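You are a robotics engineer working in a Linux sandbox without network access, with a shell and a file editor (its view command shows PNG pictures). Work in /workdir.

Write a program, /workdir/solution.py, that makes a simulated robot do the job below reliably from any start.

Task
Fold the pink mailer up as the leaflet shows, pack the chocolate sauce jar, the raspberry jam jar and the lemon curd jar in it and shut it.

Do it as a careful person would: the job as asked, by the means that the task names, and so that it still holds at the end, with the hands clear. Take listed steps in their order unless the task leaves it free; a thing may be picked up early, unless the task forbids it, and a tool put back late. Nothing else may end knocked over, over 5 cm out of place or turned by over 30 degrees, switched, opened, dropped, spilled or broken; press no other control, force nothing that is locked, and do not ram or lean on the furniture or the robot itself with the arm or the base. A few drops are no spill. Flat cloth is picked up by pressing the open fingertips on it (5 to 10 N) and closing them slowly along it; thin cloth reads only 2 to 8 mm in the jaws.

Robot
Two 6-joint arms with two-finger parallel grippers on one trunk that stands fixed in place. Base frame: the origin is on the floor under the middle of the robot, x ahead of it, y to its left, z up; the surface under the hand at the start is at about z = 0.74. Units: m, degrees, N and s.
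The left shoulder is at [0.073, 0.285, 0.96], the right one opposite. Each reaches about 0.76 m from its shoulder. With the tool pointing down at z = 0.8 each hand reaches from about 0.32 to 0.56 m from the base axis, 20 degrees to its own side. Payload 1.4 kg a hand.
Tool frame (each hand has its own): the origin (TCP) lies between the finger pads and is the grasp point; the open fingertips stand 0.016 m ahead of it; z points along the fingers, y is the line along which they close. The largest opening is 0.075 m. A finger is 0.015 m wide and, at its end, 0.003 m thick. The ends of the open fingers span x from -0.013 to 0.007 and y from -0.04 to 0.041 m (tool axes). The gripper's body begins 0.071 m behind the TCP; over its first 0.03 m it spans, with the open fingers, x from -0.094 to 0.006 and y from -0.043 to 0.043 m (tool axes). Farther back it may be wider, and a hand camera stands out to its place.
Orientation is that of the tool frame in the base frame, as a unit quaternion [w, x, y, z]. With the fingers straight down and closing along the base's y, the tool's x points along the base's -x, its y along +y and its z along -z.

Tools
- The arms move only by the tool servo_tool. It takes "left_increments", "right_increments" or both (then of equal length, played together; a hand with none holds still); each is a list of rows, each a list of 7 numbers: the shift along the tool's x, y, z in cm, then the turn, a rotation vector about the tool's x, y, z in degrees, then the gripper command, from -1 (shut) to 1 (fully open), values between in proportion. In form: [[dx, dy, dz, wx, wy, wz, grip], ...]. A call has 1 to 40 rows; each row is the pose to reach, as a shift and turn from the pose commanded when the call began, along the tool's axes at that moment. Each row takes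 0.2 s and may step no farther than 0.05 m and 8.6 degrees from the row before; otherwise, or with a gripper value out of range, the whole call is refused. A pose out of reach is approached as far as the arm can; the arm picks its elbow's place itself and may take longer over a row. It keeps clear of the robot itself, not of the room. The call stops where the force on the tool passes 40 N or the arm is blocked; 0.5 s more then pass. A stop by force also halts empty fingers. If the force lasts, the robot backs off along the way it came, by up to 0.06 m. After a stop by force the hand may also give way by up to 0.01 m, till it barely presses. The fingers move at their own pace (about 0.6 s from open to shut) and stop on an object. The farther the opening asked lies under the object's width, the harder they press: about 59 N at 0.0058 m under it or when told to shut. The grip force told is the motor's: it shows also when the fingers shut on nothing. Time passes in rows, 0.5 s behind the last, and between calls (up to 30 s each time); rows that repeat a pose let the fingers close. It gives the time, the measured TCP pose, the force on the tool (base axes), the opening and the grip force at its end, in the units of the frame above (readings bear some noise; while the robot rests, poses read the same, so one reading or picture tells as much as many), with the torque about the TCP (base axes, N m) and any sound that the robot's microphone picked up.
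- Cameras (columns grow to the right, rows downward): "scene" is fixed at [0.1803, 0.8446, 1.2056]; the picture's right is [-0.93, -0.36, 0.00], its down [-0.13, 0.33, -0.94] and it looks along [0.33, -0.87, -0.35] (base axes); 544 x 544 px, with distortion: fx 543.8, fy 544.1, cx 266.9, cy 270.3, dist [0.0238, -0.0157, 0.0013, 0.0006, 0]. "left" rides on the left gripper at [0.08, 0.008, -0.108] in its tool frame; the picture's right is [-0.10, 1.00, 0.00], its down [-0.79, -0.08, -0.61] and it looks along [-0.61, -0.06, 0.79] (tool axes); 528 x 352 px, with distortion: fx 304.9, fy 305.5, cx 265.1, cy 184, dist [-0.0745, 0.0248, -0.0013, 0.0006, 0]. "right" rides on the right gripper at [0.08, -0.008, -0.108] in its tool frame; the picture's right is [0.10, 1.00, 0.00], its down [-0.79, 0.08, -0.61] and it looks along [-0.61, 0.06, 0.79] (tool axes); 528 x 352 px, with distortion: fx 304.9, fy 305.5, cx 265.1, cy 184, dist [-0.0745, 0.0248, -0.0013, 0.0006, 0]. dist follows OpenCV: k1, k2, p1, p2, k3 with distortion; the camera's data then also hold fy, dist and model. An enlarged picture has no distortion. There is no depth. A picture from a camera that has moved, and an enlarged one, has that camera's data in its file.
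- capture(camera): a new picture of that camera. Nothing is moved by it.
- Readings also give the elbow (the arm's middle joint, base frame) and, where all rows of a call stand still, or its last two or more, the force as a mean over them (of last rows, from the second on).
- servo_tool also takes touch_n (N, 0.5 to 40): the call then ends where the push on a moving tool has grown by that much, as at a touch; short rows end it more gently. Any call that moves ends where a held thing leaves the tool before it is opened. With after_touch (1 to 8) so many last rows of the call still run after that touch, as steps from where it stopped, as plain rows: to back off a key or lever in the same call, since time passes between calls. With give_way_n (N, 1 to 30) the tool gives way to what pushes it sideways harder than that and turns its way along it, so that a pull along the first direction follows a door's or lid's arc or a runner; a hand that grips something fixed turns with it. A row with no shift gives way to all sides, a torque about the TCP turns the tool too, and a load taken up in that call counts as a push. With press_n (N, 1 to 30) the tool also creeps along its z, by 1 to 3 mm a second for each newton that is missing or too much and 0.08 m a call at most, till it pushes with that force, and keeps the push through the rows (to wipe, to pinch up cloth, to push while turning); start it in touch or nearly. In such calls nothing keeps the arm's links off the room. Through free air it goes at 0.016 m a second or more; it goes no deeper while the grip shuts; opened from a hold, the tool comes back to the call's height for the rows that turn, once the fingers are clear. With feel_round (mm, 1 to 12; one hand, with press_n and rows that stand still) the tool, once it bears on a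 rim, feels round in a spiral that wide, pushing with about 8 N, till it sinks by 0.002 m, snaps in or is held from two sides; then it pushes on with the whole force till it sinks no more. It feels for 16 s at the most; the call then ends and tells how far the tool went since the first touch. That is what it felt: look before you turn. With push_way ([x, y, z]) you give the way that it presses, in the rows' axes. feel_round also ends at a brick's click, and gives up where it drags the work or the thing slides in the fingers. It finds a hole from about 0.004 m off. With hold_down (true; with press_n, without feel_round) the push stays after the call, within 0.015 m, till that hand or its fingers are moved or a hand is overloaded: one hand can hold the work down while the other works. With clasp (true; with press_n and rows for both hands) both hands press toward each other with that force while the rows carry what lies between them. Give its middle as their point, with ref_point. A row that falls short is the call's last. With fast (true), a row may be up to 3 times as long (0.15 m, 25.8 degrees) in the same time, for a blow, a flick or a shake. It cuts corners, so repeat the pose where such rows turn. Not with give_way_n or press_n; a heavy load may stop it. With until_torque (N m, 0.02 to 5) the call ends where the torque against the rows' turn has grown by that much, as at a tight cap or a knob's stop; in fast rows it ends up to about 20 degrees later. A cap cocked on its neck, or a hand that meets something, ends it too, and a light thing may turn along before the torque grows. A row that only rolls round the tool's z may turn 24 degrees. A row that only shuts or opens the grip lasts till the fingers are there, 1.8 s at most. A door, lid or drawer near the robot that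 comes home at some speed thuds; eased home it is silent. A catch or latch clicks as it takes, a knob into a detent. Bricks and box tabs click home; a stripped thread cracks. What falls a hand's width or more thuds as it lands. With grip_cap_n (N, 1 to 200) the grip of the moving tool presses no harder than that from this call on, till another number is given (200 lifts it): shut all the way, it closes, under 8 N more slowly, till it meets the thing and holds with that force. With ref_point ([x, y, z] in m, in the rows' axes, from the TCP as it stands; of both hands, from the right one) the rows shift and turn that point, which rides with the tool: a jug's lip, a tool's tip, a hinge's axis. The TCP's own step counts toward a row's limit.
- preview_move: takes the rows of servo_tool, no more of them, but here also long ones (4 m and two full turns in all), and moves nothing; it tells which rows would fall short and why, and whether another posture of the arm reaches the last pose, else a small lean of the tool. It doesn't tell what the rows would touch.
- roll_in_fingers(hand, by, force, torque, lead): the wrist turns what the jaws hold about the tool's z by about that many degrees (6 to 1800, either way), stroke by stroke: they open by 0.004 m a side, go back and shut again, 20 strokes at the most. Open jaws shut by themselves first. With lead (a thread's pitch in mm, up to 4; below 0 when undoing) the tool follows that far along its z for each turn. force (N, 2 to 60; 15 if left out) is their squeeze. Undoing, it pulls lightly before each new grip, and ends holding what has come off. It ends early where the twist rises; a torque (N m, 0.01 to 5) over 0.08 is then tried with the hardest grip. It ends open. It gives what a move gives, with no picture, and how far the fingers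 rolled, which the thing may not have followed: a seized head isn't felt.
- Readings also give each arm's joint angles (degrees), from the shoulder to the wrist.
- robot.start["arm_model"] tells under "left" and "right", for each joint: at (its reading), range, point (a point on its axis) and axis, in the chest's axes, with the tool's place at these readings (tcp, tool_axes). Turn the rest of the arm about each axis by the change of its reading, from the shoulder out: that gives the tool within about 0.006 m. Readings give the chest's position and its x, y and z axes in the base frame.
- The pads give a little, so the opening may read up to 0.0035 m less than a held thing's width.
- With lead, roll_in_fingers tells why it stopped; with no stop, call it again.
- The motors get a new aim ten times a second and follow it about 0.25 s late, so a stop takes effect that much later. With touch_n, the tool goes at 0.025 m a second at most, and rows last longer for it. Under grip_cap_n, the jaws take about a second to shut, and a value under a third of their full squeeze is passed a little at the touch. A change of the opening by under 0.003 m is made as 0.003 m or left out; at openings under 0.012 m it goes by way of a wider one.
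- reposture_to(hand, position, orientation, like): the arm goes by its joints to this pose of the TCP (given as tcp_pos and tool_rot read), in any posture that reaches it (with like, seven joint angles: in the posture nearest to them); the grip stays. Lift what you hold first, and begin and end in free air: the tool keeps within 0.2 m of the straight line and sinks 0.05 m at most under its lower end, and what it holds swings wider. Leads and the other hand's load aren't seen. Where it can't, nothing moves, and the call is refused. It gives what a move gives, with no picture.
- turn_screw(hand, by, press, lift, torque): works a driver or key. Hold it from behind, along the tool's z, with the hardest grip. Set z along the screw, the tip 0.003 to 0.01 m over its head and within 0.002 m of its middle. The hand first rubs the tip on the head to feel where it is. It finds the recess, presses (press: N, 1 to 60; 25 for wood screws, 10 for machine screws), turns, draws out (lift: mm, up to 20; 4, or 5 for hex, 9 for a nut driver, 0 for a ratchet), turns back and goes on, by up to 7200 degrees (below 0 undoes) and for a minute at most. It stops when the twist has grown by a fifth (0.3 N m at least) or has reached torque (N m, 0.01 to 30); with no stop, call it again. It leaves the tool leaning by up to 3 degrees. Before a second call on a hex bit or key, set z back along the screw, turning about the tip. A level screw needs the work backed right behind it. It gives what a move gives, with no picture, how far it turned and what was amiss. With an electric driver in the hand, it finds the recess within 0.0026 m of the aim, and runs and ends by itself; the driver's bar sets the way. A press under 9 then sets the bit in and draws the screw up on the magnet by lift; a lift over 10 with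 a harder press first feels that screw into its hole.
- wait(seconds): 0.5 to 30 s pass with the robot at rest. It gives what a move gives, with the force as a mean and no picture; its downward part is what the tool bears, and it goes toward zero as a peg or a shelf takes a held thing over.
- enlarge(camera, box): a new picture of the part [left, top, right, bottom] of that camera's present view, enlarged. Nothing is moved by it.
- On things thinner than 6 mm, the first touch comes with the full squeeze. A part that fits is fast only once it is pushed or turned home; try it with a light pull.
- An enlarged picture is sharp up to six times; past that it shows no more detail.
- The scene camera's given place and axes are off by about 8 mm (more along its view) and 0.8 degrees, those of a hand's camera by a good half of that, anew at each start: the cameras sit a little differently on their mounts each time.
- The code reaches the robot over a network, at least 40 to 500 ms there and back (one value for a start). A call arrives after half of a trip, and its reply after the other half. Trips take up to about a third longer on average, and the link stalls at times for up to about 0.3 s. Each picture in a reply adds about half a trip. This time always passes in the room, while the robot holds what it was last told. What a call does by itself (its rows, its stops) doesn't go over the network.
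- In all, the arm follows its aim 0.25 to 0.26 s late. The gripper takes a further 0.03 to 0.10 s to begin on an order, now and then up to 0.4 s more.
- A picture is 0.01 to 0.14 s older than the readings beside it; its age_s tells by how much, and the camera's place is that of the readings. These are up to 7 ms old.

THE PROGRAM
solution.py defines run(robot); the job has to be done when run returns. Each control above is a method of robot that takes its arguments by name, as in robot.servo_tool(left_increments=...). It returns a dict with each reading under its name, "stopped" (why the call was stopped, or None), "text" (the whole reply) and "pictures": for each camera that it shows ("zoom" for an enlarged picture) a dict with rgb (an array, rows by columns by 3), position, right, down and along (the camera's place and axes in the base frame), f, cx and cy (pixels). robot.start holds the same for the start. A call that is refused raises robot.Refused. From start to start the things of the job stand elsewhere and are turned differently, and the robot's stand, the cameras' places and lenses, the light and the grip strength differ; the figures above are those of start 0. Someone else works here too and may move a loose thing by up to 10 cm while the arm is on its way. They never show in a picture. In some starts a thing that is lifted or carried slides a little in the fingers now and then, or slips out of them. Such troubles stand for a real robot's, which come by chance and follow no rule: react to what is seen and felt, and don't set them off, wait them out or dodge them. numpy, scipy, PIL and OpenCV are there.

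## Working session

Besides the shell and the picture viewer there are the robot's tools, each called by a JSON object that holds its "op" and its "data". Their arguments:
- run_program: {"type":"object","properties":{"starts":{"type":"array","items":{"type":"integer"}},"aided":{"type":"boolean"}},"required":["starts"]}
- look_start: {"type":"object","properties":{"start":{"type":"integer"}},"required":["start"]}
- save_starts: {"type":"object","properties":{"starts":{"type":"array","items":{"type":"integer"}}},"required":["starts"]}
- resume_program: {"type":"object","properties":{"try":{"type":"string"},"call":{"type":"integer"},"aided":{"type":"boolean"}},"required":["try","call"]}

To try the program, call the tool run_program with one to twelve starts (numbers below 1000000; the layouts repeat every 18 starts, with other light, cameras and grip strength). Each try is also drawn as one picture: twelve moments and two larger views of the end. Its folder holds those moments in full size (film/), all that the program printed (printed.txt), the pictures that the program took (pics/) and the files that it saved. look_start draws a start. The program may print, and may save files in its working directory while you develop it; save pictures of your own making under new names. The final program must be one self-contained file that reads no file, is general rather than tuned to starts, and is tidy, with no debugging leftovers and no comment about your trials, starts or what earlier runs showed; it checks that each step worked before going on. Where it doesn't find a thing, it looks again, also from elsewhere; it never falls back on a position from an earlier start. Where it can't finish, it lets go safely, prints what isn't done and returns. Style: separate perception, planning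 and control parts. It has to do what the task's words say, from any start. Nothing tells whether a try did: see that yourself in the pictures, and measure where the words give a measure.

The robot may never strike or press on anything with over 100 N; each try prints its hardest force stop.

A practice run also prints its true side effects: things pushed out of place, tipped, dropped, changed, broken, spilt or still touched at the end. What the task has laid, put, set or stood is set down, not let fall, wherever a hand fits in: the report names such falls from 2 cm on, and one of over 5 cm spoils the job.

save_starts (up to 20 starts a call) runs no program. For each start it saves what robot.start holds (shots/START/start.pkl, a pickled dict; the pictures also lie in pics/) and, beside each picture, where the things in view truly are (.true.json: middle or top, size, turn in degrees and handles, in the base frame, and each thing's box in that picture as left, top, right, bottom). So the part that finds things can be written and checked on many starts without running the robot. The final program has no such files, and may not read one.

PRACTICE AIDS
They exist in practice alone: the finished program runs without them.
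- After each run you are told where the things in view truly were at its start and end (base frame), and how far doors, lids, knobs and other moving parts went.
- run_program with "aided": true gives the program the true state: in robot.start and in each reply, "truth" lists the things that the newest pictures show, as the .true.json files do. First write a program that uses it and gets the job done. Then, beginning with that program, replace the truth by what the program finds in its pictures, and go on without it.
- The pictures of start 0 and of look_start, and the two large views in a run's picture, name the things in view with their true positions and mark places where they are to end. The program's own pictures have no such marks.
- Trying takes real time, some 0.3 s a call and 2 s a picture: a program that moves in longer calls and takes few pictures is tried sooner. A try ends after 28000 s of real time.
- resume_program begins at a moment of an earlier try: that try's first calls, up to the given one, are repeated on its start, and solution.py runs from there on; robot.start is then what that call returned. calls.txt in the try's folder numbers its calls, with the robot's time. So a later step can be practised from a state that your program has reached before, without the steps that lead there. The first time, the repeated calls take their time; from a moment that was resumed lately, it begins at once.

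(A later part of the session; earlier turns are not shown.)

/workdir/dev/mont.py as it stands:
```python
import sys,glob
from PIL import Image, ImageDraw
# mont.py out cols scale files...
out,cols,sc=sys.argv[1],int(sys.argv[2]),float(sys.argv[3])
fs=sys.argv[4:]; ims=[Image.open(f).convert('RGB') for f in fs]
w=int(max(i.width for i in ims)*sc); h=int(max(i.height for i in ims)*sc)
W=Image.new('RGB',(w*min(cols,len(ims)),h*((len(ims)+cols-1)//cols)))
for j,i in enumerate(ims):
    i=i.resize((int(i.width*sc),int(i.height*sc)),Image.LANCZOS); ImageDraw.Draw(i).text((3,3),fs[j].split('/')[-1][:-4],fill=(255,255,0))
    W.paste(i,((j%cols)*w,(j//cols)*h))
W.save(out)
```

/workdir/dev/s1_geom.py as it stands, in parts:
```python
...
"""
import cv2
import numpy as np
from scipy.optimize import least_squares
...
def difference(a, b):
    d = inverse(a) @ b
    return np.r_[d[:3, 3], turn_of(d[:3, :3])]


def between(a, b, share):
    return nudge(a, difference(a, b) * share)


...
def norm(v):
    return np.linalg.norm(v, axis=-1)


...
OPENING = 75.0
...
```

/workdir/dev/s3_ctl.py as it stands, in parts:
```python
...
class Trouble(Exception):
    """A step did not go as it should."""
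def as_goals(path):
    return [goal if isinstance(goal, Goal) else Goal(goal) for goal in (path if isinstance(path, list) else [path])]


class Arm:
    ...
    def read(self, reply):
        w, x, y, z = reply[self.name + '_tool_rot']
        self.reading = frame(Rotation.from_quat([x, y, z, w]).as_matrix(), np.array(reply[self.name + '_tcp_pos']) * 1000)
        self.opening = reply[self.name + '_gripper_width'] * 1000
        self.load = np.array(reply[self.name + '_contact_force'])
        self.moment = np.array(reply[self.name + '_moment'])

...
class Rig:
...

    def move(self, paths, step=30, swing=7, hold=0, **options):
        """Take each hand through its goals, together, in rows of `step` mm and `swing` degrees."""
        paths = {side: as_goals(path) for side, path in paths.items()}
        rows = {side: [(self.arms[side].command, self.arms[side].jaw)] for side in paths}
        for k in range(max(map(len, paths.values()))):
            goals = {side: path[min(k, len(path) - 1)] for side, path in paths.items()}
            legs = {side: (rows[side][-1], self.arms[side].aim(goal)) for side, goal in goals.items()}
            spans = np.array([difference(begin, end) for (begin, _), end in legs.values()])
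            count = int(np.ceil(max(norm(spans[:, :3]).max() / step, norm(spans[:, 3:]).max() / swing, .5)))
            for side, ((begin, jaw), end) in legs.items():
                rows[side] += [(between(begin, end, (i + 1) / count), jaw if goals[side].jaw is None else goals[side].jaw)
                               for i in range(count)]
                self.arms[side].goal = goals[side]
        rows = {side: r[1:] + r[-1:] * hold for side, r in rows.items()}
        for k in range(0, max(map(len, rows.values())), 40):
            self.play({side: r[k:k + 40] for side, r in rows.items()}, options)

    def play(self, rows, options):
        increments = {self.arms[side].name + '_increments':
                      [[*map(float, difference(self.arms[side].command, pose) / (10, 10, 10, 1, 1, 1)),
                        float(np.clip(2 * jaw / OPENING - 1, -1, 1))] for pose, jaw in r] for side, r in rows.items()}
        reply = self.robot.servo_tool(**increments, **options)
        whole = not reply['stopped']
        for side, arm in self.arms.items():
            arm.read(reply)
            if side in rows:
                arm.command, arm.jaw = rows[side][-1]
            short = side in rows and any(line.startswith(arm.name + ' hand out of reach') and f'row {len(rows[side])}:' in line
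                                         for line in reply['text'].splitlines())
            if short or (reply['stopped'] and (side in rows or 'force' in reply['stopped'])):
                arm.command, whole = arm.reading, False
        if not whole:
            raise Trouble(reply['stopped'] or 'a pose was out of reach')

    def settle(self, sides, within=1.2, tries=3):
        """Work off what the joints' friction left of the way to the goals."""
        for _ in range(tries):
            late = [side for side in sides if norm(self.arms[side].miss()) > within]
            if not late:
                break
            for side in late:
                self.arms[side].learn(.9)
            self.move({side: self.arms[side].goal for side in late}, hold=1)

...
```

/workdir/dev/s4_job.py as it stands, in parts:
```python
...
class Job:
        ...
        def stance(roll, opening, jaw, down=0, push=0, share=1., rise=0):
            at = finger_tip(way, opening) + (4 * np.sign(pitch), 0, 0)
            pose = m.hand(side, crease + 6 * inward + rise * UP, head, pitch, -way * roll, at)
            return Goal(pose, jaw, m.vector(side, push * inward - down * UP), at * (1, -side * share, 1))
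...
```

```bash
cd /workdir && cat dev/s4_job.py && cat dev/coll.py
```

```text
from s3_ctl import *


def note(*a): pass
def rep(*a, **k): pass
def checkpoint(*a): pass
def cheat(*a): pass


# ----------------------------------------------------------------------------------------------
# The job
# ----------------------------------------------------------------------------------------------
WORKPLACE = Mailer((345, 0, -90))
CREASING = np.array([320, -20, -110])
SLANTED = np.array([355, -30, -120])
REST = ((-250, -20, 200), 60, 15)
OVERVIEW = ((-130, 60, 250), 80, 0, -5)
SURVEY = [((-100, 50, 110), 110, -20, -30), ((10, -30, 170), 120, 20, -15), ((-60, -40, 180), 90, 15, 10),
          ((-220, 30, 240), 0, 25, 5), ((-100, 50, 150), -10, 20, -10), ((-90, 20, 110), -20, 0, 15)]
BOTH = (LEFT, RIGHT)


class Job:
    def __init__(self, robot):
        self.rig, self.mailer = Rig(robot), None
        self.scene = {k: v for k, v in robot.start['pictures']['scene'].items() if k != 'rgb'}

    def rest(self, *sides, height=150):
        self.rig.travel({side: WORKPLACE.hand(side, *REST) for side in sides}, height)

    def find_blank(self):
        rig = self.rig
        rig.travel({side: Goal(WORKPLACE.hand(side, *OVERVIEW), OPENING) for side in BOTH}, 200)
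        self.mailer = Mailer(search_mailer([rig.look(side) for side in BOTH], {}, (380, 0, 0), (200, 280, 180)))
        self.rest(*BOTH)

    def calibrate(self):
        rig, sightings, mount_fits = self.rig, [], {}
        stand = Mailer(np.clip(self.mailer.place, (320, -60, -90), (370, 60, -90)))
        for side, arm in rig.arms.items():
            views = []
            for spot in SURVEY:
                rig.travel({side: Goal(stand.hand(side, *spot), OPENING)}, 90)
                rig.move({side: arm.goal})
                views.append(rig.look(side))
                found = locate_camera(views[-1], self.mailer)
                if found:
                    sightings.append((side, arm.angles - arm.offset, *found))
            mount_fits[side] = fit_mount(views, arm.nominal_mount)
            self.rest(side)
        offsets, mounts, self.mailer, errors = solve_calibration(
            sightings, {side: arm.nominal_mount for side, arm in rig.arms.items()}, mount_fits, self.mailer)
        note('calibration', errors, offsets, self.mailer.place)
        for side, arm in rig.arms.items():
            arm.offset, arm.mount = offsets[side], mounts[side]

    def press(self, poses, force, at=TIP, jaw=0):
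        """Set fingertips down at the poses and lean on them."""
        rig = self.rig
        rig.reach({side: Goal(shifted(pose, 8 * UP), jaw, at=at) for side, pose in poses.items()}, step=20)
        rig.move({side: [Goal(shifted(pose, -2 * UP), at=at), Goal(pose, force=-force * UP, at=at)] for side, pose in poses.items()}, step=5, hold=1)

    def lift_off(self, *sides, by=40):
        rig = self.rig
        poses = {side: rig.arms[side].pose for side in sides}
        for side in sides:
            rig.arms[side].trim = np.zeros(6)
        rig.move({side: [pose, shifted(pose, 8 * UP)] for side, pose in poses.items()}, step=6)
        rig.move({side: shifted(pose, by * UP) for side, pose in poses.items()})

    def drag(self, place, force=5):
        rig, begin = self.rig, self.mailer.place

        def hands(m):
            return {side: m.hand(side, (-150, 0, CARD), 80, 0, -10) for side in BOTH}
        rig.travel({side: Goal(shifted(pose, 50 * UP), 0) for side, pose in hands(self.mailer).items()}, 80)
        self.press(hands(self.mailer), force)

        for share in (.2, .4, .6, .8, 1, 1, 1):
            self.mailer = Mailer(begin + (place - begin) * share)
            goals = {}
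            for side, pose in hands(self.mailer).items():
                way = (pose - rig.arms[side].pose)[:3, 3] * (1, 1, 0)
                rig.arms[side].learn(.5)
                goals[side] = Goal(pose, force=force * (.4 * way / max(norm(way), 4) - UP))
            rig.move(goals, step=8)
        rep(self, LEFT, 'dragged'); rep(self, RIGHT, 'dragged')
        self.lift_off(*BOTH, by=80)

    def observe(self, side, loose=(), spot=((-165, -65, 115), 40, 10, 0)):
        rig = self.rig
        rig.travel({side: self.mailer.hand(side, *spot)}, 0)
        rig.move({side: rig.arms[side].goal})
        rig.look(side)
        cheat(self)

    def withdraw(self, side, by=50):
        arm = self.rig.arms[side]
        arm.trim, pose = np.zeros(6), arm.pose
        self.rig.move({side: [pose, nudge(pose, (0, 0, -10, 0, 0, 0))]}, step=5)
        self.rig.move({side: nudge(pose, (0, 0, -by, 0, 0, 0))}, step=20)

    def jar_pose(self, side, place, height=0):
        out = np.array(place) - arm_base(side)[:2]
        poses = [frame(hand_rotation(np.degrees(np.arctan2(out[1], out[0])), pitch), (*place, TABLE + 24 + height)) for pitch in range(10, 61, 5)]
        return next((pose for pose in poses if comfort(side, shifted(pose, 40 * UP)) > 10), poses[-1])

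    def move_jar(self, side, place, target):
        rig, pose = self.rig, self.jar_pose(side, place)
        rig.travel({side: Goal(shifted(pose, 60 * UP), OPENING)}, 90)
        rig.reach({side: pose}, within=3)
        rig.grip(side, 0, 40)
        rep(self, side, 'jar')
        end = frame(turn(UP * 0) @ pose[:3, :3], (*target, pose[2, 3]))
        rig.move({side: [shifted(pose, 15 * UP), shifted(end, 15 * UP)]})
        rig.reach({side: end}, step=6, within=3)
        rig.grip(side, OPENING)
        rig.move({side: shifted(end, 80 * UP)})

    def flip(self, side, edge, crease, head, pitch, top, strokes=0):
        """Lift a flat panel by its edge with one pad while the other fingertip stands in its crease."""
        rig, arm, m = self.rig, self.rig.arms[side], self.mailer
        edge, crease = np.array([*edge, CARD]), np.array([*crease, CARD])
        span = norm(crease - edge)
        inward = (crease - edge) / span
        way = np.sign(inward[:2] @ polar(head + 90))
        wide, good = min(span + 11, OPENING), 0

        def stance(roll, opening, jaw, down=0, push=0, share=1., rise=0):
            at = finger_tip(way, opening) + (4 * np.sign(pitch), 0, 0)
            pose = m.hand(side, crease + 6 * inward + rise * UP, head, pitch, -way * roll, at)
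            return Goal(pose, jaw, m.vector(side, push * inward - down * UP), at * (1, -side * share, 1))
        rig.travel({side: stance(-2.5, wide, wide, rise=90)}, 0)
        rig.reach({side: stance(-2.5, wide, wide, rise=8)}, step=20)
        rig.move({side: stance(-2.5, wide, wide, rise=-2)}, step=5)
        for _ in range(6):
            press, jaw = 14 if good else 20, span - 20
            rig.move({side: stance(-2.5, wide, wide, press, 0, .35)}, step=12, swing=5, hold=1)
            rep(self, side, 'down', finger_tip(way, arm.opening))
            rig.move({side: [stance(-2.5, span + 6, j, press, 4, .7) for j in np.linspace(wide - 4, jaw, 7)]}, grip_cap_n=10, hold=2)
            rep(self, side, 'close', finger_tip(way, arm.opening))
            if good and not strokes:
                rig.grip(side, 0, 14)
                rep(self, side, 'shut', finger_tip(way, arm.opening))
                jaw = 0
            grasp = arm.opening + 2
            if grasp > jaw + 10:
                rig.move({side: [stance(roll, grasp, jaw, np.interp(roll, (15, 38, 65), (press, 12, 10)),
                                        np.interp(roll, (15, 38, 65), (4, -1, -2.5))) for roll in np.linspace(2, top, 6)]}, swing=6, grip_cap_n=15)
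                rep(self, side, 'rolled', finger_tip(way, arm.opening))
                good += arm.opening > jaw + 4
            if arm.opening < 20:
                return
            rig.move({side: [stance(.35 * top, grasp, jaw, 12), stance(.35 * top, wide - 2, wide - 2, 12)]}, swing=5, hold=1)
            if arm.opening < 20 or good == strokes > 0:
                return
        raise Trouble('a panel would not lift')

    def front_grip(self, side, m, x, angle, radius=32, pitch=18, down=0, jaw=0):
        """Goal for a pinch on the front wall, `radius` from its hinge, when the wall stands at `angle`."""
        point = (x, -56.5 - radius * polar(angle)[0], CARD / 2 + radius * polar(angle)[1])
        return Goal(m.hand(side, point, 0, pitch, 90 - angle, at=(4, 0, 16)), jaw, -down * UP, (4, 0, 16 + radius))

    def fold_front(self, side, top=158):
        rig, m = self.rig, self.mailer
        self.flip(side, (25, -119.3), (25, -56.5), 0, 18, 52)

        def grip(angle, radius, down=0, jaw=0):
            return self.front_grip(side, m, 25, angle, radius, 18, down, jaw)
        rig.move({side: grip(90, 5, 8)}, grip_cap_n=60, hold=2)
        rep(self, side, 'pinched')
        rig.move({side: [grip(112, 5, 7), grip(90, 5, 5), grip(62, 5)]}, swing=5)
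        rig.grip(side, 16)
        rig.reach({side: grip(62, 32, 0, 16)}, within=2.5)
        rig.grip(side, 0, 60)
        rep(self, side, 'regripped')
        rig.move({side: [grip(angle, 32, 6) for angle in (75, 90, 105, 120)]}, swing=6)
        for angle in (135, 147, top):
            rig.move({side: grip(angle, 32, 7)}, swing=5, hold=1)
            rep(self, side, 'pinch rolled')
        rig.move({side: [grip(130, 32, 5), grip(105, 32, 3), grip(88, 32, 1)]}, swing=6)
        self.mailer = m.but({'front': 84})

    def carry(self, side, place, x, angle, radius=32, pitch=18):
        begin = self.mailer.place
        stops = [Mailer(begin + (place - begin) * share, self.mailer.angles) for share in np.linspace(0, 1, 5)[1:]]
        self.rig.reach({side: [self.front_grip(side, m, x, angle, radius, pitch) for m in stops]}, step=12, swing=4, within=2)
        self.mailer = stops[-1]

    def start_back(self, side, top=58):
        rig = self.rig
        self.carry(side, CREASING, 25, 88)
        rep(self, side, 'carried')
        m = self.mailer
        self.hold(-side, (-75, 95), 15, 30, 0, 0, 12)

        def lifted(angle, force):
            goal = self.front_grip(side, m.tipped(np.array([0, 56.5, CARD / 2]), (-angle, 0, 0)), 25, 88 - angle / 4)
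            goal.force = m.vector(side, (0, *(force * polar(90 - angle))))
            return goal
        self.sweep(side, [lifted(a, 2) for a in np.linspace(12, top, 5)], [lifted(a, 0) for a in np.linspace(top - 10, 22, 4)])
        self.withdraw(-side, 30)
        rig.move({side: [lifted(12, 0), lifted(0, -1)]}, step=12)
        rep(self, side, 'down')
        rig.grip(side, 30)
        self.withdraw(side, 60)
        self.mailer = m.but({'back': 26})
        rep(self, side, 'out')

    def hold(self, side, point, head, pitch, roll=0, jaw=0, force=18):
        pose = self.mailer.hand(side, (*point, CARD), head, pitch, roll, at=(4, 0, 16))
        self.rig.travel({side: Goal(shifted(pose, 90 * UP), jaw)}, 100)
        self.press({side: pose}, force, (4, 0, 16), jaw)
        rep(self, side, 'hold')

    def sweep(self, side, goals, back, gain=.7):
        rig = self.rig
        for k, goal in enumerate(goals + goals[-1:]):
            rig.follow(side, goal, gain, step=12)
            if k % 2 == 0 or k == len(goals): rep(self, side, 'sweep')
        rig.arms[side].trim = np.zeros(6)
        if back:
            rig.move({side: [Goal(goal.pose, goal.jaw) for goal in back]}, step=12)
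            rep(self, side, 'sprung')

    def lid_goal(self, side, angle, force=0):
        return self.mailer.but({'back': angle, 'lid': 7 * force}).against(side, 'tuck', (-62, 246), 90, 0, -45, force)

    def raise_back(self, side, top):
        rig, m = self.rig, self.mailer
        rest = m.angles['back']
        first = self.lid_goal(side, max(rest - 8, 9)).pose
        rig.travel({side: Goal(shifted(first, m.vector(side, (-55, 0, 70))), 0)}, 0)
        rig.reach({side: [shifted(first, m.vector(side, (-45, 0, 5))), first]}, step=20, within=3)
        rep(self, side, 'under')
        after = .58 * (top - 10)
        self.sweep(side, [self.lid_goal(side, a, 1.2 * ramp(a - rest, -10, 40)) for a in np.linspace(rest + 5, top, 8)],
                   [self.lid_goal(side, a) for a in np.linspace(top - 10, after - 12, 7)])
        pose = rig.arms[side].goal.pose
        rig.move({side: shifted(pose, m.vector(side, (-70, 0, 60)))})
        self.mailer = m.but({'back': after})
"""Development only: clearance of the hand from the card."""
from s1_geom import *
from scipy.spatial import ConvexHull, Delaunay
from scipy.ndimage import distance_transform_edt
np.set_printoptions(precision=1, suppress=True, linewidth=170)
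DT=np.array([distance_transform_edt(PANEL_MAP!=k)/2 for k in range(len(NAMES))])
def surf(pts,step):
    pts=np.array(pts,float); h=ConvexHull(pts); out=[]
    for a,b,c in pts[h.simplices]:
        n=int(max(norm(a-b),norm(b-c),norm(a-c))/step)+1
        out+=[a+(b-a)*i/n+(c-a)*j/n for i in range(n+1) for j in range(n+1-i)]
    out=np.array(out); return out[np.unique(np.round(out/step*1.3),axis=0,return_index=True)[1]]
def box(x,y,z): return [(a,b,c) for a in x for b in y for c in z]
F1=surf([(5,0,16),(5,2.4,16),(-4,0,16),(-4,2.4,16),(5,7,-11),(5,0,-11),(-15,0,4),(-15,3,4),(-29,0,-11),(-29,5,-11)],2)
F2=surf([(5,7,-11),(5,1,-11),(-29,1,-11),(-29,5,-11),(5,22.4,-48),(5,2.5,-48),(-45,1.5,-27),(-76,2.5,-48),(-76,18,-48)],4)
F3=surf([(5,22.4,-48),(5,2.5,-48),(-76,2.5,-48),(-76,18,-48),(5,22.4,-71),(5,2.5,-71),(-94,2.5,-57),(-94,20,-57),(-94,20,-71),(-94,2.5,-71)],4)
FING=np.r_[F1,F2,F3]
cyl=lambda x,r,zs:[(x+r*np.cos(a),r*np.sin(a),z) for a in np.arange(0,6.28,.52) for z in zs]
BODY=np.r_[surf(box((-94,6),(-43,43),(-71,-101)),5),surf(cyl(-44,32,(-101,-200)),6)]
CAM=np.r_[surf(box((72,102),(-22,22),(-100,-135)),5),surf(box((0,72),(-8,8),(-110,-125)),5)]
def cloud(opening):
    f=FING+(0,opening/2,0); pts=np.r_[f,f*(1,-1,1),BODY,CAM]
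    lab=np.r_[np.where(np.r_[FING,FING][:,2]>8,0,1),np.full(len(BODY),2),np.full(len(CAM),3)]
    return pts,lab
LAB=['tip','finger','body','cam']
def distances(m,pose,opening):
    pts,lab=cloud(opening); P=apply(inverse(m.pose)@pose,pts); fr=panel_frames(m.angles); D=[]
    for k in range(len(NAMES)):
        L=apply(inverse(fr[k]),P); c=np.round((L[:,:2]+MAP_ORIGIN)*2).astype(int); cc=np.clip(c,0,np.array(PANEL_MAP.shape[::-1])-1)
        D.append(np.hypot(DT[k][cc[:,1],cc[:,0]]+norm(c-cc)/2,np.maximum(np.abs(L[:,2])-1.5,0)))
    D.append(P[:,2]); return np.array(D),lab,pts
def clear(m,pose,opening,skip=()):
    """smallest clearance per hand part; skip: panels that the fingers may touch"""
    D,lab,pts=distances(m,pose,opening); out={}
    for j,l in enumerate(LAB):
        d=D[:,lab==j].min(1)
        if j<2:
            for n in skip: d[(NAMES+['table']).index(n)]=999
        out[l]=(round(float(d.min())),(NAMES+['table'])[d.argmin()])
    return out
def show(m,spec,opening=0,skip=(),side=LEFT,**k):
    g=m.hand(side,*spec,**k); c=clear(m,g,opening,skip); W=arm_chain(side,joints_for(side,g)[0])[1]
    print(np.round(spec[0]).astype(int),spec[1:],'cf%d'%comfort(side,g),' '.join(f'{l}:{d}({n})' for l,(d,n) in c.items()),'W',W[5].round().astype(int))
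def showg(m,goal,tag='',skip=(),side=LEFT):
    g=goal.pose; c=clear(m,g,goal.jaw or 0,skip); W=arm_chain(side,joints_for(side,g)[0])[1]
    print(tag,m.local(side,apply(g,goal.at)).round().astype(int),'cf%d'%comfort(side,g),' '.join(f'{l}:{d}({n})' for l,(d,n) in c.items()),'W',W[5].round().astype(int))
def guard(pose,opening=0):
    P=apply(pose,cloud(opening)[0][::7]); return np.maximum(P[:,0]-155,P[:,2]-855).min()
def room(pose,opening=0):
    """margin from the leaflet"""
    P=apply(pose,cloud(opening)[0][::7]); return np.maximum(580+.3*(P[:,2]-740)-P[:,0],80-P[:,1]).min()
def rate(side,poses):
    return round(min(comfort(side,p) for p in poses)),round(min(guard(p) for p in poses)),round(min(room(p) for p in poses))
def table(f,side,xs,ys,yaws):
    for yaw in yaws:
        for y in ys: print('yaw',yaw,'y',y,' | '.join('%d: %3d %3d %3d'%(x,*rate(side,f(Mailer((x,y,yaw))))) for x in xs))
```

```bash
cd /workdir && cat dev/s2_see.py && cat dev/last.sh && cat runs/032_start9/log.txt && ls runs
```

```text
from s1_geom import *

# ----------------------------------------------------------------------------------------------
# Perception
# ----------------------------------------------------------------------------------------------


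def ramp(value, low, high):
    return np.clip((value - low) / (high - low), 0, 1)


def sample(image, pixels):
    grid = np.atleast_3d(pixels.astype(np.float32)) if pixels.ndim == 3 else pixels.astype(np.float32)[None]
    values = cv2.remap(image, grid[..., 0], grid[..., 1], cv2.INTER_LINEAR, borderValue=0)
    return values if pixels.ndim == 3 else values[0]


def camera_pose(picture):
    axes = Rotation.from_matrix(np.c_[picture['right'], picture['down'], picture['along']]).as_matrix()
    return frame(axes, np.array(picture['position']) * 1000)


class View:
    """A hand camera's picture, prepared for finding things in it."""

    def __init__(self, picture, camera, mount, opening):
        self.rgb, self.camera = picture['rgb'], camera
        self.focal = np.array([picture['f'], picture.get('fy', picture['f'])])
        self.centre = np.array([picture['cx'], picture['cy']])
        self.distortion = np.array(picture.get('dist', np.zeros(5)), float)
        self.smooth = image = cv2.GaussianBlur(self.rgb.astype(np.float32), (0, 0), .8) + 4
        self.red, self.blue = np.log(image[..., 0] / image[..., 1]), np.log(image[..., 2] / image[..., 1])
        self.pink = (ramp(np.minimum(self.red + 1.5 * self.blue, 2 * self.red), .02, .14) * ramp(self.red, 1.15, .95)
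                     * ramp(image[..., 0], 45, 70))
        self.slope = cv2.Sobel(image, cv2.CV_32F, 1, 0) / 8, cv2.Sobel(image, cv2.CV_32F, 0, 1) / 8
        self.light = image.mean(2)
        self.clear = np.ones(self.pink.shape, np.float32)
        bar = [(x, y, z) for x in (6, -94) for y in (-62, 62) for z in (-62, -75)]
        for solid in [(FINGER + (0, opening / 2, 0)) * (1, which, 1) for which in (1, -1)] + [bar]:
            self.hide(apply(inverse(mount), solid))

    def hide(self, corners):
        """Leave out what a convex solid, given in the camera's frame, covers."""
        hull = cv2.convexHull(self.project(corners).astype(np.int32))
        cv2.fillConvexPoly(self.clear, hull, 0)
        cv2.polylines(self.clear, [hull], True, 0, 13)

    def project(self, points):
        x, y = np.moveaxis(points[..., :2] / np.maximum(points[..., 2:], 5), -1, 0)
        k1, k2, p1, p2, k3 = self.distortion
        r = np.minimum(x * x + y * y, 2)
        return np.stack([x * k + 2 * p1 * x * y + p2 * (r + 2 * x * x),
                         y * k + p1 * (r + 2 * y * y) + 2 * p2 * x * y], -1) * self.focal + self.centre

    def pixels(self, points):
        return self.project(apply(inverse(self.camera), points))

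    def card_edges(self, pixels, normals, reach):
        """Along each normal: offsets, and how much each looks like an edge with pink card behind it."""
        steps = np.arange(-reach - 3., reach + 4)
        at = pixels[:, None] + steps[None, :, None] * normals[:, None]
        gx, gy = (sample(slope, at) for slope in self.slope)
        nx, ny = normals[:, None, None, 0], normals[:, None, None, 1]
        across, along, pink = norm(gx * nx + gy * ny), norm(gx * ny - gy * nx), sample(self.pink, at)
        before, here, after = across[:, 2:-4], across[:, 3:-3], across[:, 4:-2]
        contrast = np.maximum(here - 1.5 * along[:, 3:-3], 0) / (sample(self.light, at)[:, 3:-3] + 25)
        weight = ((here >= before) * (here > after) * pink[:, :-6] * (1 - .4 * pink[:, 5:-1])
                  * contrast ** 2 / (contrast ** 2 + .04 ** 2) * sample(self.clear, at)[:, 3:-3])
        return steps[3:-3] + np.clip((after - before) / (4 * here - 2 * before - 2 * after + 1e-6), -.5, .5), weight


class Rim:
    """The part of the card's cut edges that a camera (posed in the mailer's frame) should see."""

    def __init__(self, view, camera, angles):
        frames, eye, to_camera = panel_frames(angles), camera[:3, 3], inverse(camera)
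        facing = np.sign(((eye - frames[:, :3, 3]) * frames[:, :3, 2]).sum(1))
        flat = RIM_POINT + np.outer(facing[RIM_PANEL], UP * CARD / 2)
        points = placed(frames, RIM_PANEL, flat)
        pixels = view.project(apply(to_camera, points))
        along, out = (view.project(apply(to_camera, placed(frames, RIM_PANEL, flat + d))) - pixels for d in (RIM_ALONG, RIM_OUT))
        length = norm(along) + 1e-9
        normals = along[:, ::-1] * (1, -1) / length[:, None]
        outward = (normals * out).sum(1)
        keep = (apply(to_camera, points)[:, 2] > 40) & (np.abs(outward) > .12) & (sample(view.clear, pixels) > .99)
        keep[keep] = in_sight(frames, eye, points[keep], RIM_PANEL[keep])
        self.view, self.panel, self.flat, self.pixels = view, RIM_PANEL[keep], flat[keep], pixels[keep]
        self.normals, self.length = (normals * np.sign(outward)[:, None])[keep], np.minimum(length, 1.5)[keep]

    def matches(self, sigma):
        """Offsets of nearby picture edges from each rim point, and their weights."""
        if not len(self.panel):
            return np.zeros((0, 1)), np.zeros((0, 1))
        offsets, weights = self.view.card_edges(self.pixels, self.normals, int(2.5 * sigma + 1))
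        return offsets, weights * np.exp(-.5 * (offsets / sigma) ** 2)

    def support(self, sigma=1.5):
        return self.matches(sigma)[1].max(1)

    def agreement(self, names=NAMES):
        """Share of the named panels' visible rim that lies on a picture edge."""
        weight = self.length * np.isin(self.panel, [NAMES.index(name) for name in names])
        return (weight * ramp(self.support(), .1, .3)).sum() / (weight.sum() + 5)

    def motion(self, camera, frames):
        moved = self.view.project(apply(inverse(camera), placed(frames, self.panel, self.flat)))
        return ((moved - self.pixels) * self.normals).sum(1)


def align(views, model, spread, sigmas=(7, 5, 3.5, 2.5, 1.7, 1.2, 1, 1)):
    """Fit x, of prior 0 +- spread, so that model(x) = (cameras, angles) lays the rim on the pictures' edges."""
    x, prior = np.zeros(len(spread)), np.diag(1 / np.square(spread, dtype=float))
    for sigma in sigmas:
        information, pull = prior.copy(), -prior @ x
        cameras, angles = model(x)
        varied = [(c, panel_frames(a)) for c, a in map(model, x + .05 * np.eye(len(x)))]
        for k, view in enumerate(views):
            rim = Rim(view, cameras[k], angles)
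            offsets, weights = rim.matches(sigma)
            total = weights.sum(1)
            weight = rim.length * total / (total + .25) / (2 * sigma) ** 2
            slope = np.array([rim.motion(c[k], frames) / .05 for c, frames in varied])
            information += (slope * weight) @ slope.T
            pull += slope @ (weight * (weights * offsets).sum(1) / (total + 1e-9))
        x += np.linalg.solve(information, pull)
    return x, information


def locate_camera(view, mailer):
    """Pose of a camera in the mailer's frame from one picture of it, when its reading is degrees off."""
    camera = inverse(mailer.pose) @ view.camera
    rim = Rim(view, camera, mailer.angles)
    if len(rim.panel) < 60:
        return None
    weights = view.card_edges(rim.pixels, rim.normals, 70)[1].astype(np.float32)
    weights = cv2.blur(cv2.dilate(weights, np.ones((1, 5))), (5, 1)) * rim.length[:, None]
    slope = np.array([rim.motion(nudge(camera, np.r_[0, 0, 0, e * .1]), panel_frames(mailer.angles)) / .1 for e in np.eye(3)])
    wide = np.arange(-9, 9.1, .5)
    turns = np.stack(np.meshgrid(wide, wide, np.arange(-7.5, 7.6, 1.5)), -1).reshape(-1, 3)
    columns = np.clip(np.round(turns @ slope).astype(int) + 70, 0, 140)
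    camera = nudge(camera, np.r_[0, 0, 0, turns[weights[np.arange(len(weights)), columns].sum(1).argmax()]])
    x, information = align([view], lambda x: ([nudge(camera, x)], mailer.angles), [20, 20, 20, 5, 5, 5], (7, 7, 5, 5, 3.5, 2.5, 1.7, 1.2, 1, 1))
    camera = nudge(camera, x)
    return (camera, information) if Rim(view, camera, mailer.angles).agreement() > .7 else None


def search_mailer(views, angles, centre, span):
    """Coarse search for the place (x, y, yaw) at which the card's shape covers the pink in the pictures."""
    frames = panel_frames(angles)
    inside = placed(frames, FACE_PANEL[::3], FACE_POINT[::3])
    halo = RIM_POINT[::6] + 14 * RIM_OUT[::6]
    free = panel_at(halo[:, :2]) < 0
    halo = placed(frames, RIM_PANEL[::6][free], halo[free])
    halo = halo[halo[:, 2] < 8]
    points, signs = np.r_[inside, halo], np.r_[np.ones(len(inside)), -np.ones(len(halo))]
    evidence = [cv2.blur(view.clear * (2 * view.pink - 1), (5, 5)) for view in views]
    best, span = np.array(centre, float), np.array(span, float)
    for step in (np.array([16, 16, 7.]), np.array([5, 5, 2.])):
        xs, ys, yaws = (c + np.arange(-(s // d), s // d + 1) * d for c, s, d in zip(best, span, step))
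        shifts = np.stack(np.meshgrid(xs, ys, [0.]), -1).reshape(-1, 1, 3)
        found = []
        for yaw in yaws:
            world = apply(on_table(0, 0, yaw), points) + shifts
            score = sum(sample(e, view.pixels(world)) for e, view in zip(evidence, views)) @ signs
            found.append((score.max(), *shifts[score.argmax(), 0, :2], yaw))
        best, span = np.array(max(found)[1:]), step * 1.3
    return best


def fit_mailer(views, mailer, loose=(), spread=(12, 12, 5)):
    """The mailer with its place, and the creases in `loose` (name -> degrees of doubt), fitted to the views."""
    loose = dict(loose)
    n = 3 + len(loose)

    def believed(x):
        return Mailer(mailer.place + x[:3], {**mailer.angles, **{name: mailer.angles[name] + d for name, d in zip(loose, x[3:n])}})

    def model(x):
        m = believed(x)
        return [inverse(m.pose) @ nudge(view.camera, x[n + 6 * k:]) for k, view in enumerate(views)], m.angles
    x, _ = align(views, model, [*spread, *loose.values(), *[1, 1, 1, .25, .25, .25] * len(views)])
    return believed(x), [Rim(view, camera, believed(x).angles) for view, camera in zip(views, model(x)[0])]


def scan_crease(views, mailer, names, candidates):
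    """The angle, of the candidates, at which the named creases best explain the pictures."""
    def score(angle):
        angles = mailer.but(dict.fromkeys(names, angle)).angles
        rims = [Rim(view, inverse(mailer.pose) @ view.camera, angles) for view in views]
        return sum(((rim.support(2.5) - .2) * rim.length).sum() for rim in rims)
    return max(candidates, key=score)


def fit_mount(views, mount):
    """How a camera sits off its nominal mount, from the silhouette of the open fingers; with its information."""
    image = cv2.GaussianBlur(np.mean([view.rgb[..., 0] for view in views], 0).astype(np.float32), (0, 0), .7)
    points, ways, hands = [], [], []
    for which in (1, -1):
        for line in FINGER_SILHOUETTE:
            for a, b in zip(np.array(line[:-1]) * (1, which, 1), np.array(line[1:]) * (1, which, 1)):
                for share in np.linspace(.2, .85, int(np.clip(norm(b - a) / 3, 3, 10))):
                    points.append(a + (b - a) * share), ways.append((b - a) / norm(b - a)), hands.append(which)
    points, ways = np.array(points), np.array(ways)

    def pixels(x, points=points):
        return views[0].project(apply(inverse(nudge(mount, x)), points))
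    x, prior = np.zeros(6), np.diag(1 / np.square([3, 3, 5.5, .45, .45, .45]))
    along = pixels(x, points + ways) - pixels(x)
    normals = along[:, ::-1] * (-1, 1) * (np.array(hands) / norm(along))[:, None]

    def contrast(x):
        return np.clip(sample(image, pixels(x) + 3 * normals) - sample(image, pixels(x) - 3 * normals), -60, 60).sum()
    x = max((np.array([a, b, c, 0, 0, 0.]) for a in range(-11, 12) for b in range(-11, 12) for c in (-10, 0, 10)), key=contrast)
    for reach in (7, 6, 5, 4, 3, 3, 2, 2):
        steps = np.arange(-reach, reach + .01, .25)
        at = pixels(x)[:, None] + steps[None, :, None] * normals[:, None]
        rise = np.maximum(sample(image, at + .5 * normals[:, None]) - sample(image, at - .5 * normals[:, None]), 0)
        offset = (rise ** 2 * steps).sum(1) / ((rise ** 2).sum(1) + 1e-6)
        weight = 2 * (rise.max(1) > 6) / (1 + (3 * offset / reach) ** 2)
        slope = np.array([((pixels(x + .01 * e) - pixels(x)) * normals).sum(1) / .01 for e in np.eye(6)])
        information = prior + (slope * weight) @ slope.T
        x = x + np.linalg.solve(information, slope @ (weight * offset) - prior @ x)
    return x, information


def whitener(information, floor):
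    return np.linalg.cholesky(np.linalg.inv(np.linalg.inv(information) + np.diag(np.square(floor)))).T


def solve_calibration(sightings, mounts, mount_fits, mailer):
    """Joint offsets and camera mounts of both arms, and the place of the blank that they looked at.

    A sighting is (side, joint angles, camera pose in the mailer's frame, its information).
    """
    weights = [whitener(s[3], [.7, .7, .7, .15, .15, .15]) for s in sightings]
    mount_weights = {side: whitener(fit[1], [.5, .5, .5, .05, .05, .05]) for side, fit in mount_fits.items()}

    def unpack(x):
        return x[:3], {LEFT: x[3:9], RIGHT: x[9:15]}, {LEFT: x[15:21], RIGHT: x[21:27]}

    def errors(x):
        shift, offsets, tilts = unpack(x)
        to_mailer = inverse(on_table(*(mailer.place + shift)))
        return [weight @ difference(camera, to_mailer @ nudge(arm_chain(side, angles + offsets[side])[0] @ mounts[side], tilts[side]))
                for (side, angles, camera, _), weight in zip(sightings, weights)]

    def residuals(x):
        tilts = unpack(x)[2]
        return np.concatenate([*errors(x), x[3:15] / 1.6, *(mount_weights[s] @ (tilts[s] - mount_fits[s][0]) for s in tilts)])
    x = least_squares(residuals, np.r_[np.zeros(15), mount_fits[LEFT][0], mount_fits[RIGHT][0]], max_nfev=6).x
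    shift, offsets, tilts = unpack(x)
    return offsets, {side: nudge(mounts[side], tilts[side]) for side in tilts}, Mailer(mailer.place + shift), norm(np.array(errors(x)))
#!/bin/bash
# last.sh [cols scale glob]
cd /workdir; d=$(ls -d runs/*/ | tail -1); cat $d/log.txt
fs=$(ls $d/pics/*.png 2>/dev/null | tail -n +4 | grep -E "${3:-.}")
[ -n "$fs" ] && python3 dev/mont.py w/a.png ${1:-4} ${2:-0.6} $fs
exit 0
#133 down r [ 31 -52   6] miss [-2  1 -2] w74/0 F [ 0  2 21] (352 -28 -120) 
#134 close r [ 30 -53   6] miss [-2  2 -2] w70/11 F [ 1 -3 22] (352 -28 -120) 
#135 rolled r [ 30 -54   7] miss [-1 -3  7] w46/0 F [ 2  4 10] (352 -29 -120) front:10
#137 down r [ 31 -55   6] miss [-2  3 -2] w72/0 F [-1  0 22] (352 -28 -120) front:10
#138 close r [ 30 -56   6] miss [-1  4 -2] w66/9 F [ 0 -5 21] (351 -28 -120) front:10
#139 rolled r [ 28 -58   8] miss [1 6 0] w57/11 F [ 0  0 12] (353 -29 -120) front:64
#141 down r [ 30 -58   6] miss [-1  7 -1] w74/0 F [-1 -2 15] (353 -29 -120) front:28
#142 close r [ 29 -64   6] miss [ 0  6 -2] w54/11 F [-1 -4 16] (348 -27 -120) front:28
#143 shut r [ 29 -64   6] miss [ 0  6 -2] w54/11 F [-1 -4 16] (348 -27 -120) front:28
#144 rolled r [ 29 -61  22] miss [ 0  4 -9] w31/10 F [ 0  2 12] (347 -26 -120) front:101
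#145 STOP stopped in row 3 (right hand): the held thing left the tool; the commanded pose is now the measured one
FAILED workdir/dev/s3_ctl.py", line 81, in move
    self.play({side: r[k:k + 40] for side, r in rows.items()}, options)
    ~~~~~~~~~^^^^^^^^^^^^^^^^^^^^^^^^^^^^^^^^^^^^^^^^^^^^^^^^^^^^^^^^^^
  File "/workdir/dev/s3_ctl.py", line 98, in play
    raise Trouble(reply['stopped'] or 'a pose was out of reach')
s3_ctl.Trouble: stopped in row 3 (right hand): the held thing left the tool; the commanded pose is now the measured one

002_start10
003_start9
004_start16
005_start11
006_start11
007_start11
008_start11
009_start11
010_start11
011_start11
012_start11
013_start14
014_start14
015_start14
016_start14
017_start14
018_start14
019_start9
020_start11
020_start7
020_start9
021_start9
022_start9
023_start9
024_start9
025_start9
026_start9
027_start9
028_start9
029_start9
030_start9
031_start9
032_start9
```

View /workdir/start0/pics/000_scene.png

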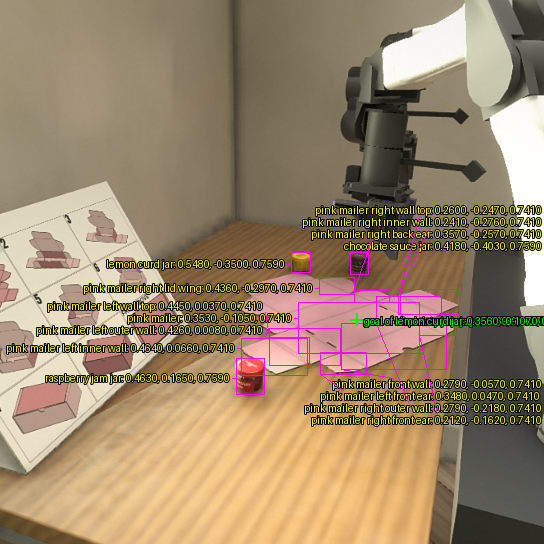

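```bash
cd /workdir && python3 - <<'E'
import re
s=open('dev/s3_ctl.py').read()
a=s.index("    def move(self, paths"); b=s.index("    def settle(")
new='''    def move(self, paths, step=30, swing=7, hold=0, **options):
        """Take each hand through its goals, together, in rows of `step` mm and `swing` degrees."""
        paths = {side: as_goals(path) for side, path in paths.items()}
        aims = []
        for k in range(max(map(len, paths.values()))):
            aims.append({})
            for side, path in paths.items():
                arm = self.arms[side]
                arm.goal = path[min(k, len(path) - 1)]
                jaw = aims[k - 1][side][1] if k else arm.jaw
                aims[k][side] = (arm.aim(arm.goal), jaw if arm.goal.jaw is None else arm.goal.jaw)
        rows = aims + aims[-1:] * hold
        while rows:
            rows = self.spaced(rows, step, swing)
            rows = rows[self.play(rows[:40], options):]

    def spaced(self, aims, step, swing):
        rows = [{side: (self.arms[side].command, None) for side in aims[0]}]
        for aim in aims:
            last = rows[-1]
            spans = np.array([difference(last[side][0], aim[side][0]) for side in aim])
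            count = int(np.ceil(max(norm(spans[:, :3]).max() / step, norm(spans[:, 3:]).max() / swing, .5) - .02))
            rows += [{side: (between(last[side][0], pose, (i + 1) / count), jaw) for side, (pose, jaw) in aim.items()} for i in range(count)]
        return rows[1:]

    def play(self, rows, options):
        """Run one call; tells how many of its rows are done."""
        increments = {self.arms[side].name + '_increments':
                      [[*map(float, difference(self.arms[side].command, row[side][0]) / (10, 10, 10, 1, 1, 1)),
                        float(np.clip(2 * row[side][1] / OPENING - 1, -1, 1))] for row in rows] for side in rows[0]}
        reply = self.robot.servo_tool(**increments, **options)
        stopped, short = reply['stopped'] or '', False
        for side, arm in self.arms.items():
            arm.read(reply)
            if side in rows[0]:
                arm.command, arm.jaw = rows[-1][side]
            fell_short = side in rows[0] and any(line.startswith(arm.name + ' hand out of reach') and f'row {len(rows)}:' in line
                                                 for line in reply['text'].splitlines())
            if fell_short or (stopped and (side in rows[0] or 'force' in stopped)):
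                arm.command, short = arm.reading, short or fell_short
        if 'left the tool' in stopped:
            return min(int(re.search(r'row (\\d+)', stopped)[1]), max(len(rows) - 1, 1))
        if stopped or short:
            raise Trouble(stopped or 'a pose was out of reach')
        return len(rows)

'''
s=s[:a]+new+s[b:]
open('dev/s3_ctl.py','w').write(s)
s=open('dev/s1_geom.py').read()
s=s.replace("import cv2\n","import re\n\nimport cv2\n")
open('dev/s1_geom.py','w').write(s)
s=open('dev/s4_job.py').read()
s=s.replace("""            if arm.opening < 20:
                return
            rig.move({side: [stance(.35""","""            if arm.opening < 20:
                return
            if arm.opening < 42 and not jaw:
                return
            rig.move({side: [stance(.35""")
open('dev/s4_job.py','w').write(s)
E
```

```text
(no output)
```

{"op": "resume_program", "data": {"try": "031_start9", "call": 128, "aided": true}}

```text
start 9: the program ran to its end; ended at 318 s after 47 calls; force stops 0; side effects: mailer front is still touched; mailer back is still touched; picture: runs/033_start9/film.png
truly, at the start (base frame, m): pink mailer middle [0.32, 0.003, 0.741], turned -96.0 degrees; chocolate sauce jar middle [0.465, -0.246, 0.759], turned 82.0 degrees; pink mailer inside top [0.324, 0.003, 0.743], turned -96.0 degrees; raspberry jam jar middle [0.472, 0.331, 0.759], turned -133.0 degrees; lemon curd jar middle [0.571, -0.195, 0.759], turned -107.0 degrees; pink mailer left outer wall middle [0.333, 0.137, 0.741], turned to -0.0 degrees (shut 90.0, open 0.0); pink mailer left wall top middle [0.337, 0.172, 0.741], turned to 0.0 degrees (shut 90.0, open 0.0); pink mailer left front ear middle [0.246, 0.136, 0.741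], turned to -0.0 degrees (shut 90.0, open 0.0); pink mailer left inner wall middle [0.341, 0.206, 0.741], turned to 0.0 degrees (shut 90.0, open 0.0); pink mailer left back ear middle [0.419, 0.119, 0.741], turned to 0.0 degrees (shut 90.0, open 0.0); pink mailer front wall middle [0.232, 0.012, 0.741], turned to 0.0 degrees (shut 90.0, open 0.0); pink mailer back wall middle [0.407, -0.006, 0.741], turned to -0.0 degrees (shut 90.0, open 0.0); pink mailer left lid wing middle [0.505, 0.1, 0.741], turned to 0.0 degrees (shut 90.0, open 0.0); pink mailer right inner wall middle [0.299, -0.2, 0.741], turned to 0.0 degrees (shut 90.0, open 0.0); pink mailer lid middle [0.493, -0.015, 0.741], turned to -0.0 degrees (shut 90.0, open 0.0); pink mailer right wall top middle [0.302, -0.166, 0.741], turned to 0.0 degrees (shut 90.0, open 0.0)
truly, at the end (base frame, m): pink mailer middle [0.32, -0.03, 0.769], turned -105.0 degrees; chocolate sauce jar middle [0.485, -0.338, 0.759], turned 82.0 degrees; pink mailer inside top [0.324, -0.031, 0.769], turned -105.0 degrees; raspberry jam jar middle [0.472, 0.331, 0.759], turned -133.0 degrees; lemon curd jar middle [0.555, -0.311, 0.759], turned -107.0 degrees; pink mailer front wall middle [0.278, -0.018, 0.819], turned to 86.1 degrees (shut 90.0, open 0.0); pink mailer left back ear middle [0.433, 0.069, 0.746], turned to 1.4 degrees (shut 90.0, open 0.0); pink mailer left lid wing middle [0.515, 0.037, 0.742], turned to 1.4 degrees (shut 90.0, open 0.0); pink mailer back wall middle [0.402, -0.052, 0.745], turned to 14.3 degrees (shut 90.0, open 0.0); pink mailer left front ear middle [0.307, 0.103, 0.819], turned to -8.8 degrees (shut 90.0, open 0.0); pink mailer left outer wall middle [0.355, 0.101, 0.769], turned to 0.6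 degrees (shut 90.0, open 0.0); pink mailer lid middle [0.485, -0.074, 0.741], turned to 6.6 degrees (shut 90.0, open 0.0); pink mailer left wall top middle [0.365, 0.134, 0.769], turned to 0.1 degrees (shut 90.0, open 0.0); pink mailer left inner wall middle [0.374, 0.167, 0.77], turned to -0.0 degrees (shut 90.0, open 0.0); pink mailer right front ear middle [0.242, -0.138, 0.819], turned to -8.8 degrees (shut 90.0, open 0.0); pink mailer right outer wall middle [0.285, -0.16, 0.769], turned to 0.3 degrees (shut 90.0, open 0.0)
truly, parts that move: pink mailer left outer wall turns from 90 (shut) to 0 (open) degrees: -0 at the start, -0 to 0.8 on the way, 0.6 at the end; pink mailer left wall top turns from 90 (shut) to 0 (open) degrees: 0 at the start, 0 to 0.2 on the way, 0.1 at the end; pink mailer left front ear turns from 90 (shut) to 0 (open) degrees: -0 at the start, -22 to -0 on the way, -8.8 at the end; pink mailer left inner wall turns from 90 (shut) to 0 (open) degrees: 0 at the start, 0 to 0 on the way, -0 at the end; pink mailer left back ear turns from 90 (shut) to 0 (open) degrees: 0 at the start, 0 to 1.5 on the way, 1.4 at the end; pink mailer front wall turns from 90 (shut) to 0 (open) degrees: 0 at the start, 0 to 147.4 on the way, 86.1 at the end; pink mailer back wall turns from 90 (shut) to 0 (open) degrees: -0 at the start, -0.2 to 14.3 on the way, 14.3 at the end; pink mailer left lid wing turns from 90 (shut) to 0 (open) degrees: 0 at the start, 0 to 1.5 on the way, 1.4 at the end
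```

```bash
cd /workdir && dev/last.sh 3 0.8
```

```text
#133 down r [ 31 -51   6] miss [-2  1 -2] w74/0 F [ 1  1 22] (352 -28 -120) 
#134 close r [ 31 -56   6] miss [-2  4 -2] w66/8 F [ 0 -4 22] (352 -28 -120) 
#135 rolled r [ 30 -60   7] miss [-1  3  6] w45/0 F [ 0 -1  9] (353 -29 -120) front:10
#137 down r [ 35 -60   6] miss [-6 10 -2] w74/0 F [ 0 -2 22] (353 -29 -120) front:9
#138 close r [ 35 -61   6] miss [-6  5 -2] w59/9 F [ 0 -5 22] (353 -29 -120) front:9
#139 rolled r [ 34 -58   8] miss [-5  8 -3] w58/10 F [-1 -1 11] (353 -30 -120) front:63
#141 down r [ 35 -58   6] miss [-6  6 -2] w72/0 F [ 0 -2 15] (353 -30 -120) front:28
#142 close r [ 34 -64   6] miss [-5  5 -2] w54/9 F [ 1 -6 16] (348 -28 -120) front:28
#143 shut r [ 34 -64   6] miss [-5  5 -2] w54/9 F [ 0 -4 16] (348 -28 -120) front:28
#144 rolled r [ 34 -47  11] miss [-5 -5 -4] w46/9 F [ 0  3 14] (362 -36 -121) front:85
#146 down r [ 33 -48   7] miss [-4 -3 -3] w72/0 F [ 0  2 17] (362 -36 -121) front:42
#147 close r [ 32 -61   6] miss [-3 -3 -2] w42/4 F [ 0 -2 16] (350 -29 -120) front:45
#148 shut r [ 33 -62   6] miss [ -4 -21  -3] w2/19 F [ 1 -1 16] (347 -28 -120) front:82
#149 pinched r [ 30 -61   6] miss [-2  4  2] w2/56 F [-2 -1  5] (349 -29 -119) front:88
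#154 regripped r [ 29 -72  32] miss [ 0  0 -1] w2/56 F [-1  1  1] (354 -33 -120) front:60
#156 pinch rolled r [ 29 -32  26] miss [ 0 -1 -1] w2/56 F [-4 -2  7] (355 -32 -119) front:134
#157 pinch rolled r [ 29 -27  22] miss [-1 -1 -3] w2/56 F [-3  1 15] (357 -32 -118) lfe:-9 front:142 rfe:-9
#158 pinch rolled r [ 35 -20  26] miss [ -6  -5 -12] w3/56 F [ 0  0 10] (363 -30 -119 tilt4) lfe:-22 front:147 back:4 rfe:-22
== CK 159 front t=294.3 (355 -33 -120) lfe:-9 front:88 rfe:-9
   believed [ 356.5  -27.6 -120. ] front:84
#162 carried r [ 28 -58  36] miss [ 0  0 -1] w2/56 F [-2 -1  0] (319 -26 -109) lfe:-9 front:87 rfe:-9
#166 hold l [-72  98   5] miss [ 1 -2  0] w0/42 F [ 1  0 12] (318 -25 -109) lfe:-9 front:87 rfe:-9
#167 sweep r [ 29 -51  55] miss [0 1 3] w2/56 F [ 0 -1 -3] (319 -25 -109 tilt10) lfe:-9 front:86 back:10 rfe:-9
#168  > right hand OOR: row 2 (row 2: the arm would meet the other arm; short by 0.005 m and 1.0 degrees)
#168  > the right forearm leant on something, up to 10 N
#169  > right hand OOR: row 1 (row 1: the arm would meet the other arm; short by 0.009 m and 3.0 degrees)
#169  > the right forearm leant on something, up to 11 N
#169 sweep r [ 34 -40  59] miss [-5 17 38] w2/56 F [ 1  0 -3] (320 -27 -108 tilt12) lfe:-9 front:86 back:10 rfe:-9
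#170  > right hand OOR: row 1 (row 1: the arm would meet the other arm; short by 0.011 m and 5.0 degrees)
#170  > the right forearm leant on something, up to 9 N
#171  > the right forearm leant on something, up to 28 N
#171 sweep r [ 36 -28  80] miss [-8 47 42] w2/56 F [ 0 -2 -3] (321 -30 -105 tilt21) lfe:-9 front:86 back:13 lid:8 rfe:-9
#172  > the right forearm leant on something, up to 12 N
#172 sweep r [ 36 -28  80] miss [-8 47 42] w2/56 F [ 0 -1 -4] (321 -30 -105 tilt21) lfe:-9 front:86 back:13 lid:8 rfe:-9
#173  > right hand OOR: row 2 (row 2: the arm would meet the other arm; short by 0.015 m and 6.0 degrees)
#173  > the right forearm leant on something, up to 13 N
#173 sprung r [ 21 -42  82] miss [ 8  2 -6] w2/56 F [-1 -1 -3] (320 -30 -105 tilt21) lfe:-9 front:86 back:14 lid:7 rfe:-9
#174  > left hand OOR: row 1 (row 1: the arm would meet the other arm; short by 0.003 m and 1.0 degrees)
#174  > the right forearm leant on something, up to 10 N
#175  > left hand OOR: row 1 (row 1: the arm would meet the other arm; short by 0.02 m and 0.0 degrees)
#175  > the left forearm leant on something, up to 10 N
FAILED g.move({side: nudge(pose, (0, 0, -by, 0, 0, 0))}, step=20)
    ~~~~~~~~~~~~~^^^^^^^^^^^^^^^^^^^^^^^^^^^^^^^^^^^^^^^^^^^^^^^^^^^^
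  File "/workdir/dev/s3_ctl.py", line 80, in move
    rows = rows[self.play(rows[:40], options):]
                ~~~~~~~~~^^^^^^^^^^^^^^^^^^^^
  File "/workdir/dev/s3_ctl.py", line 109, in play
    raise Trouble(stopped or 'a pose was out of reach')
s3_ctl.Trouble: a pose was out of reach
```

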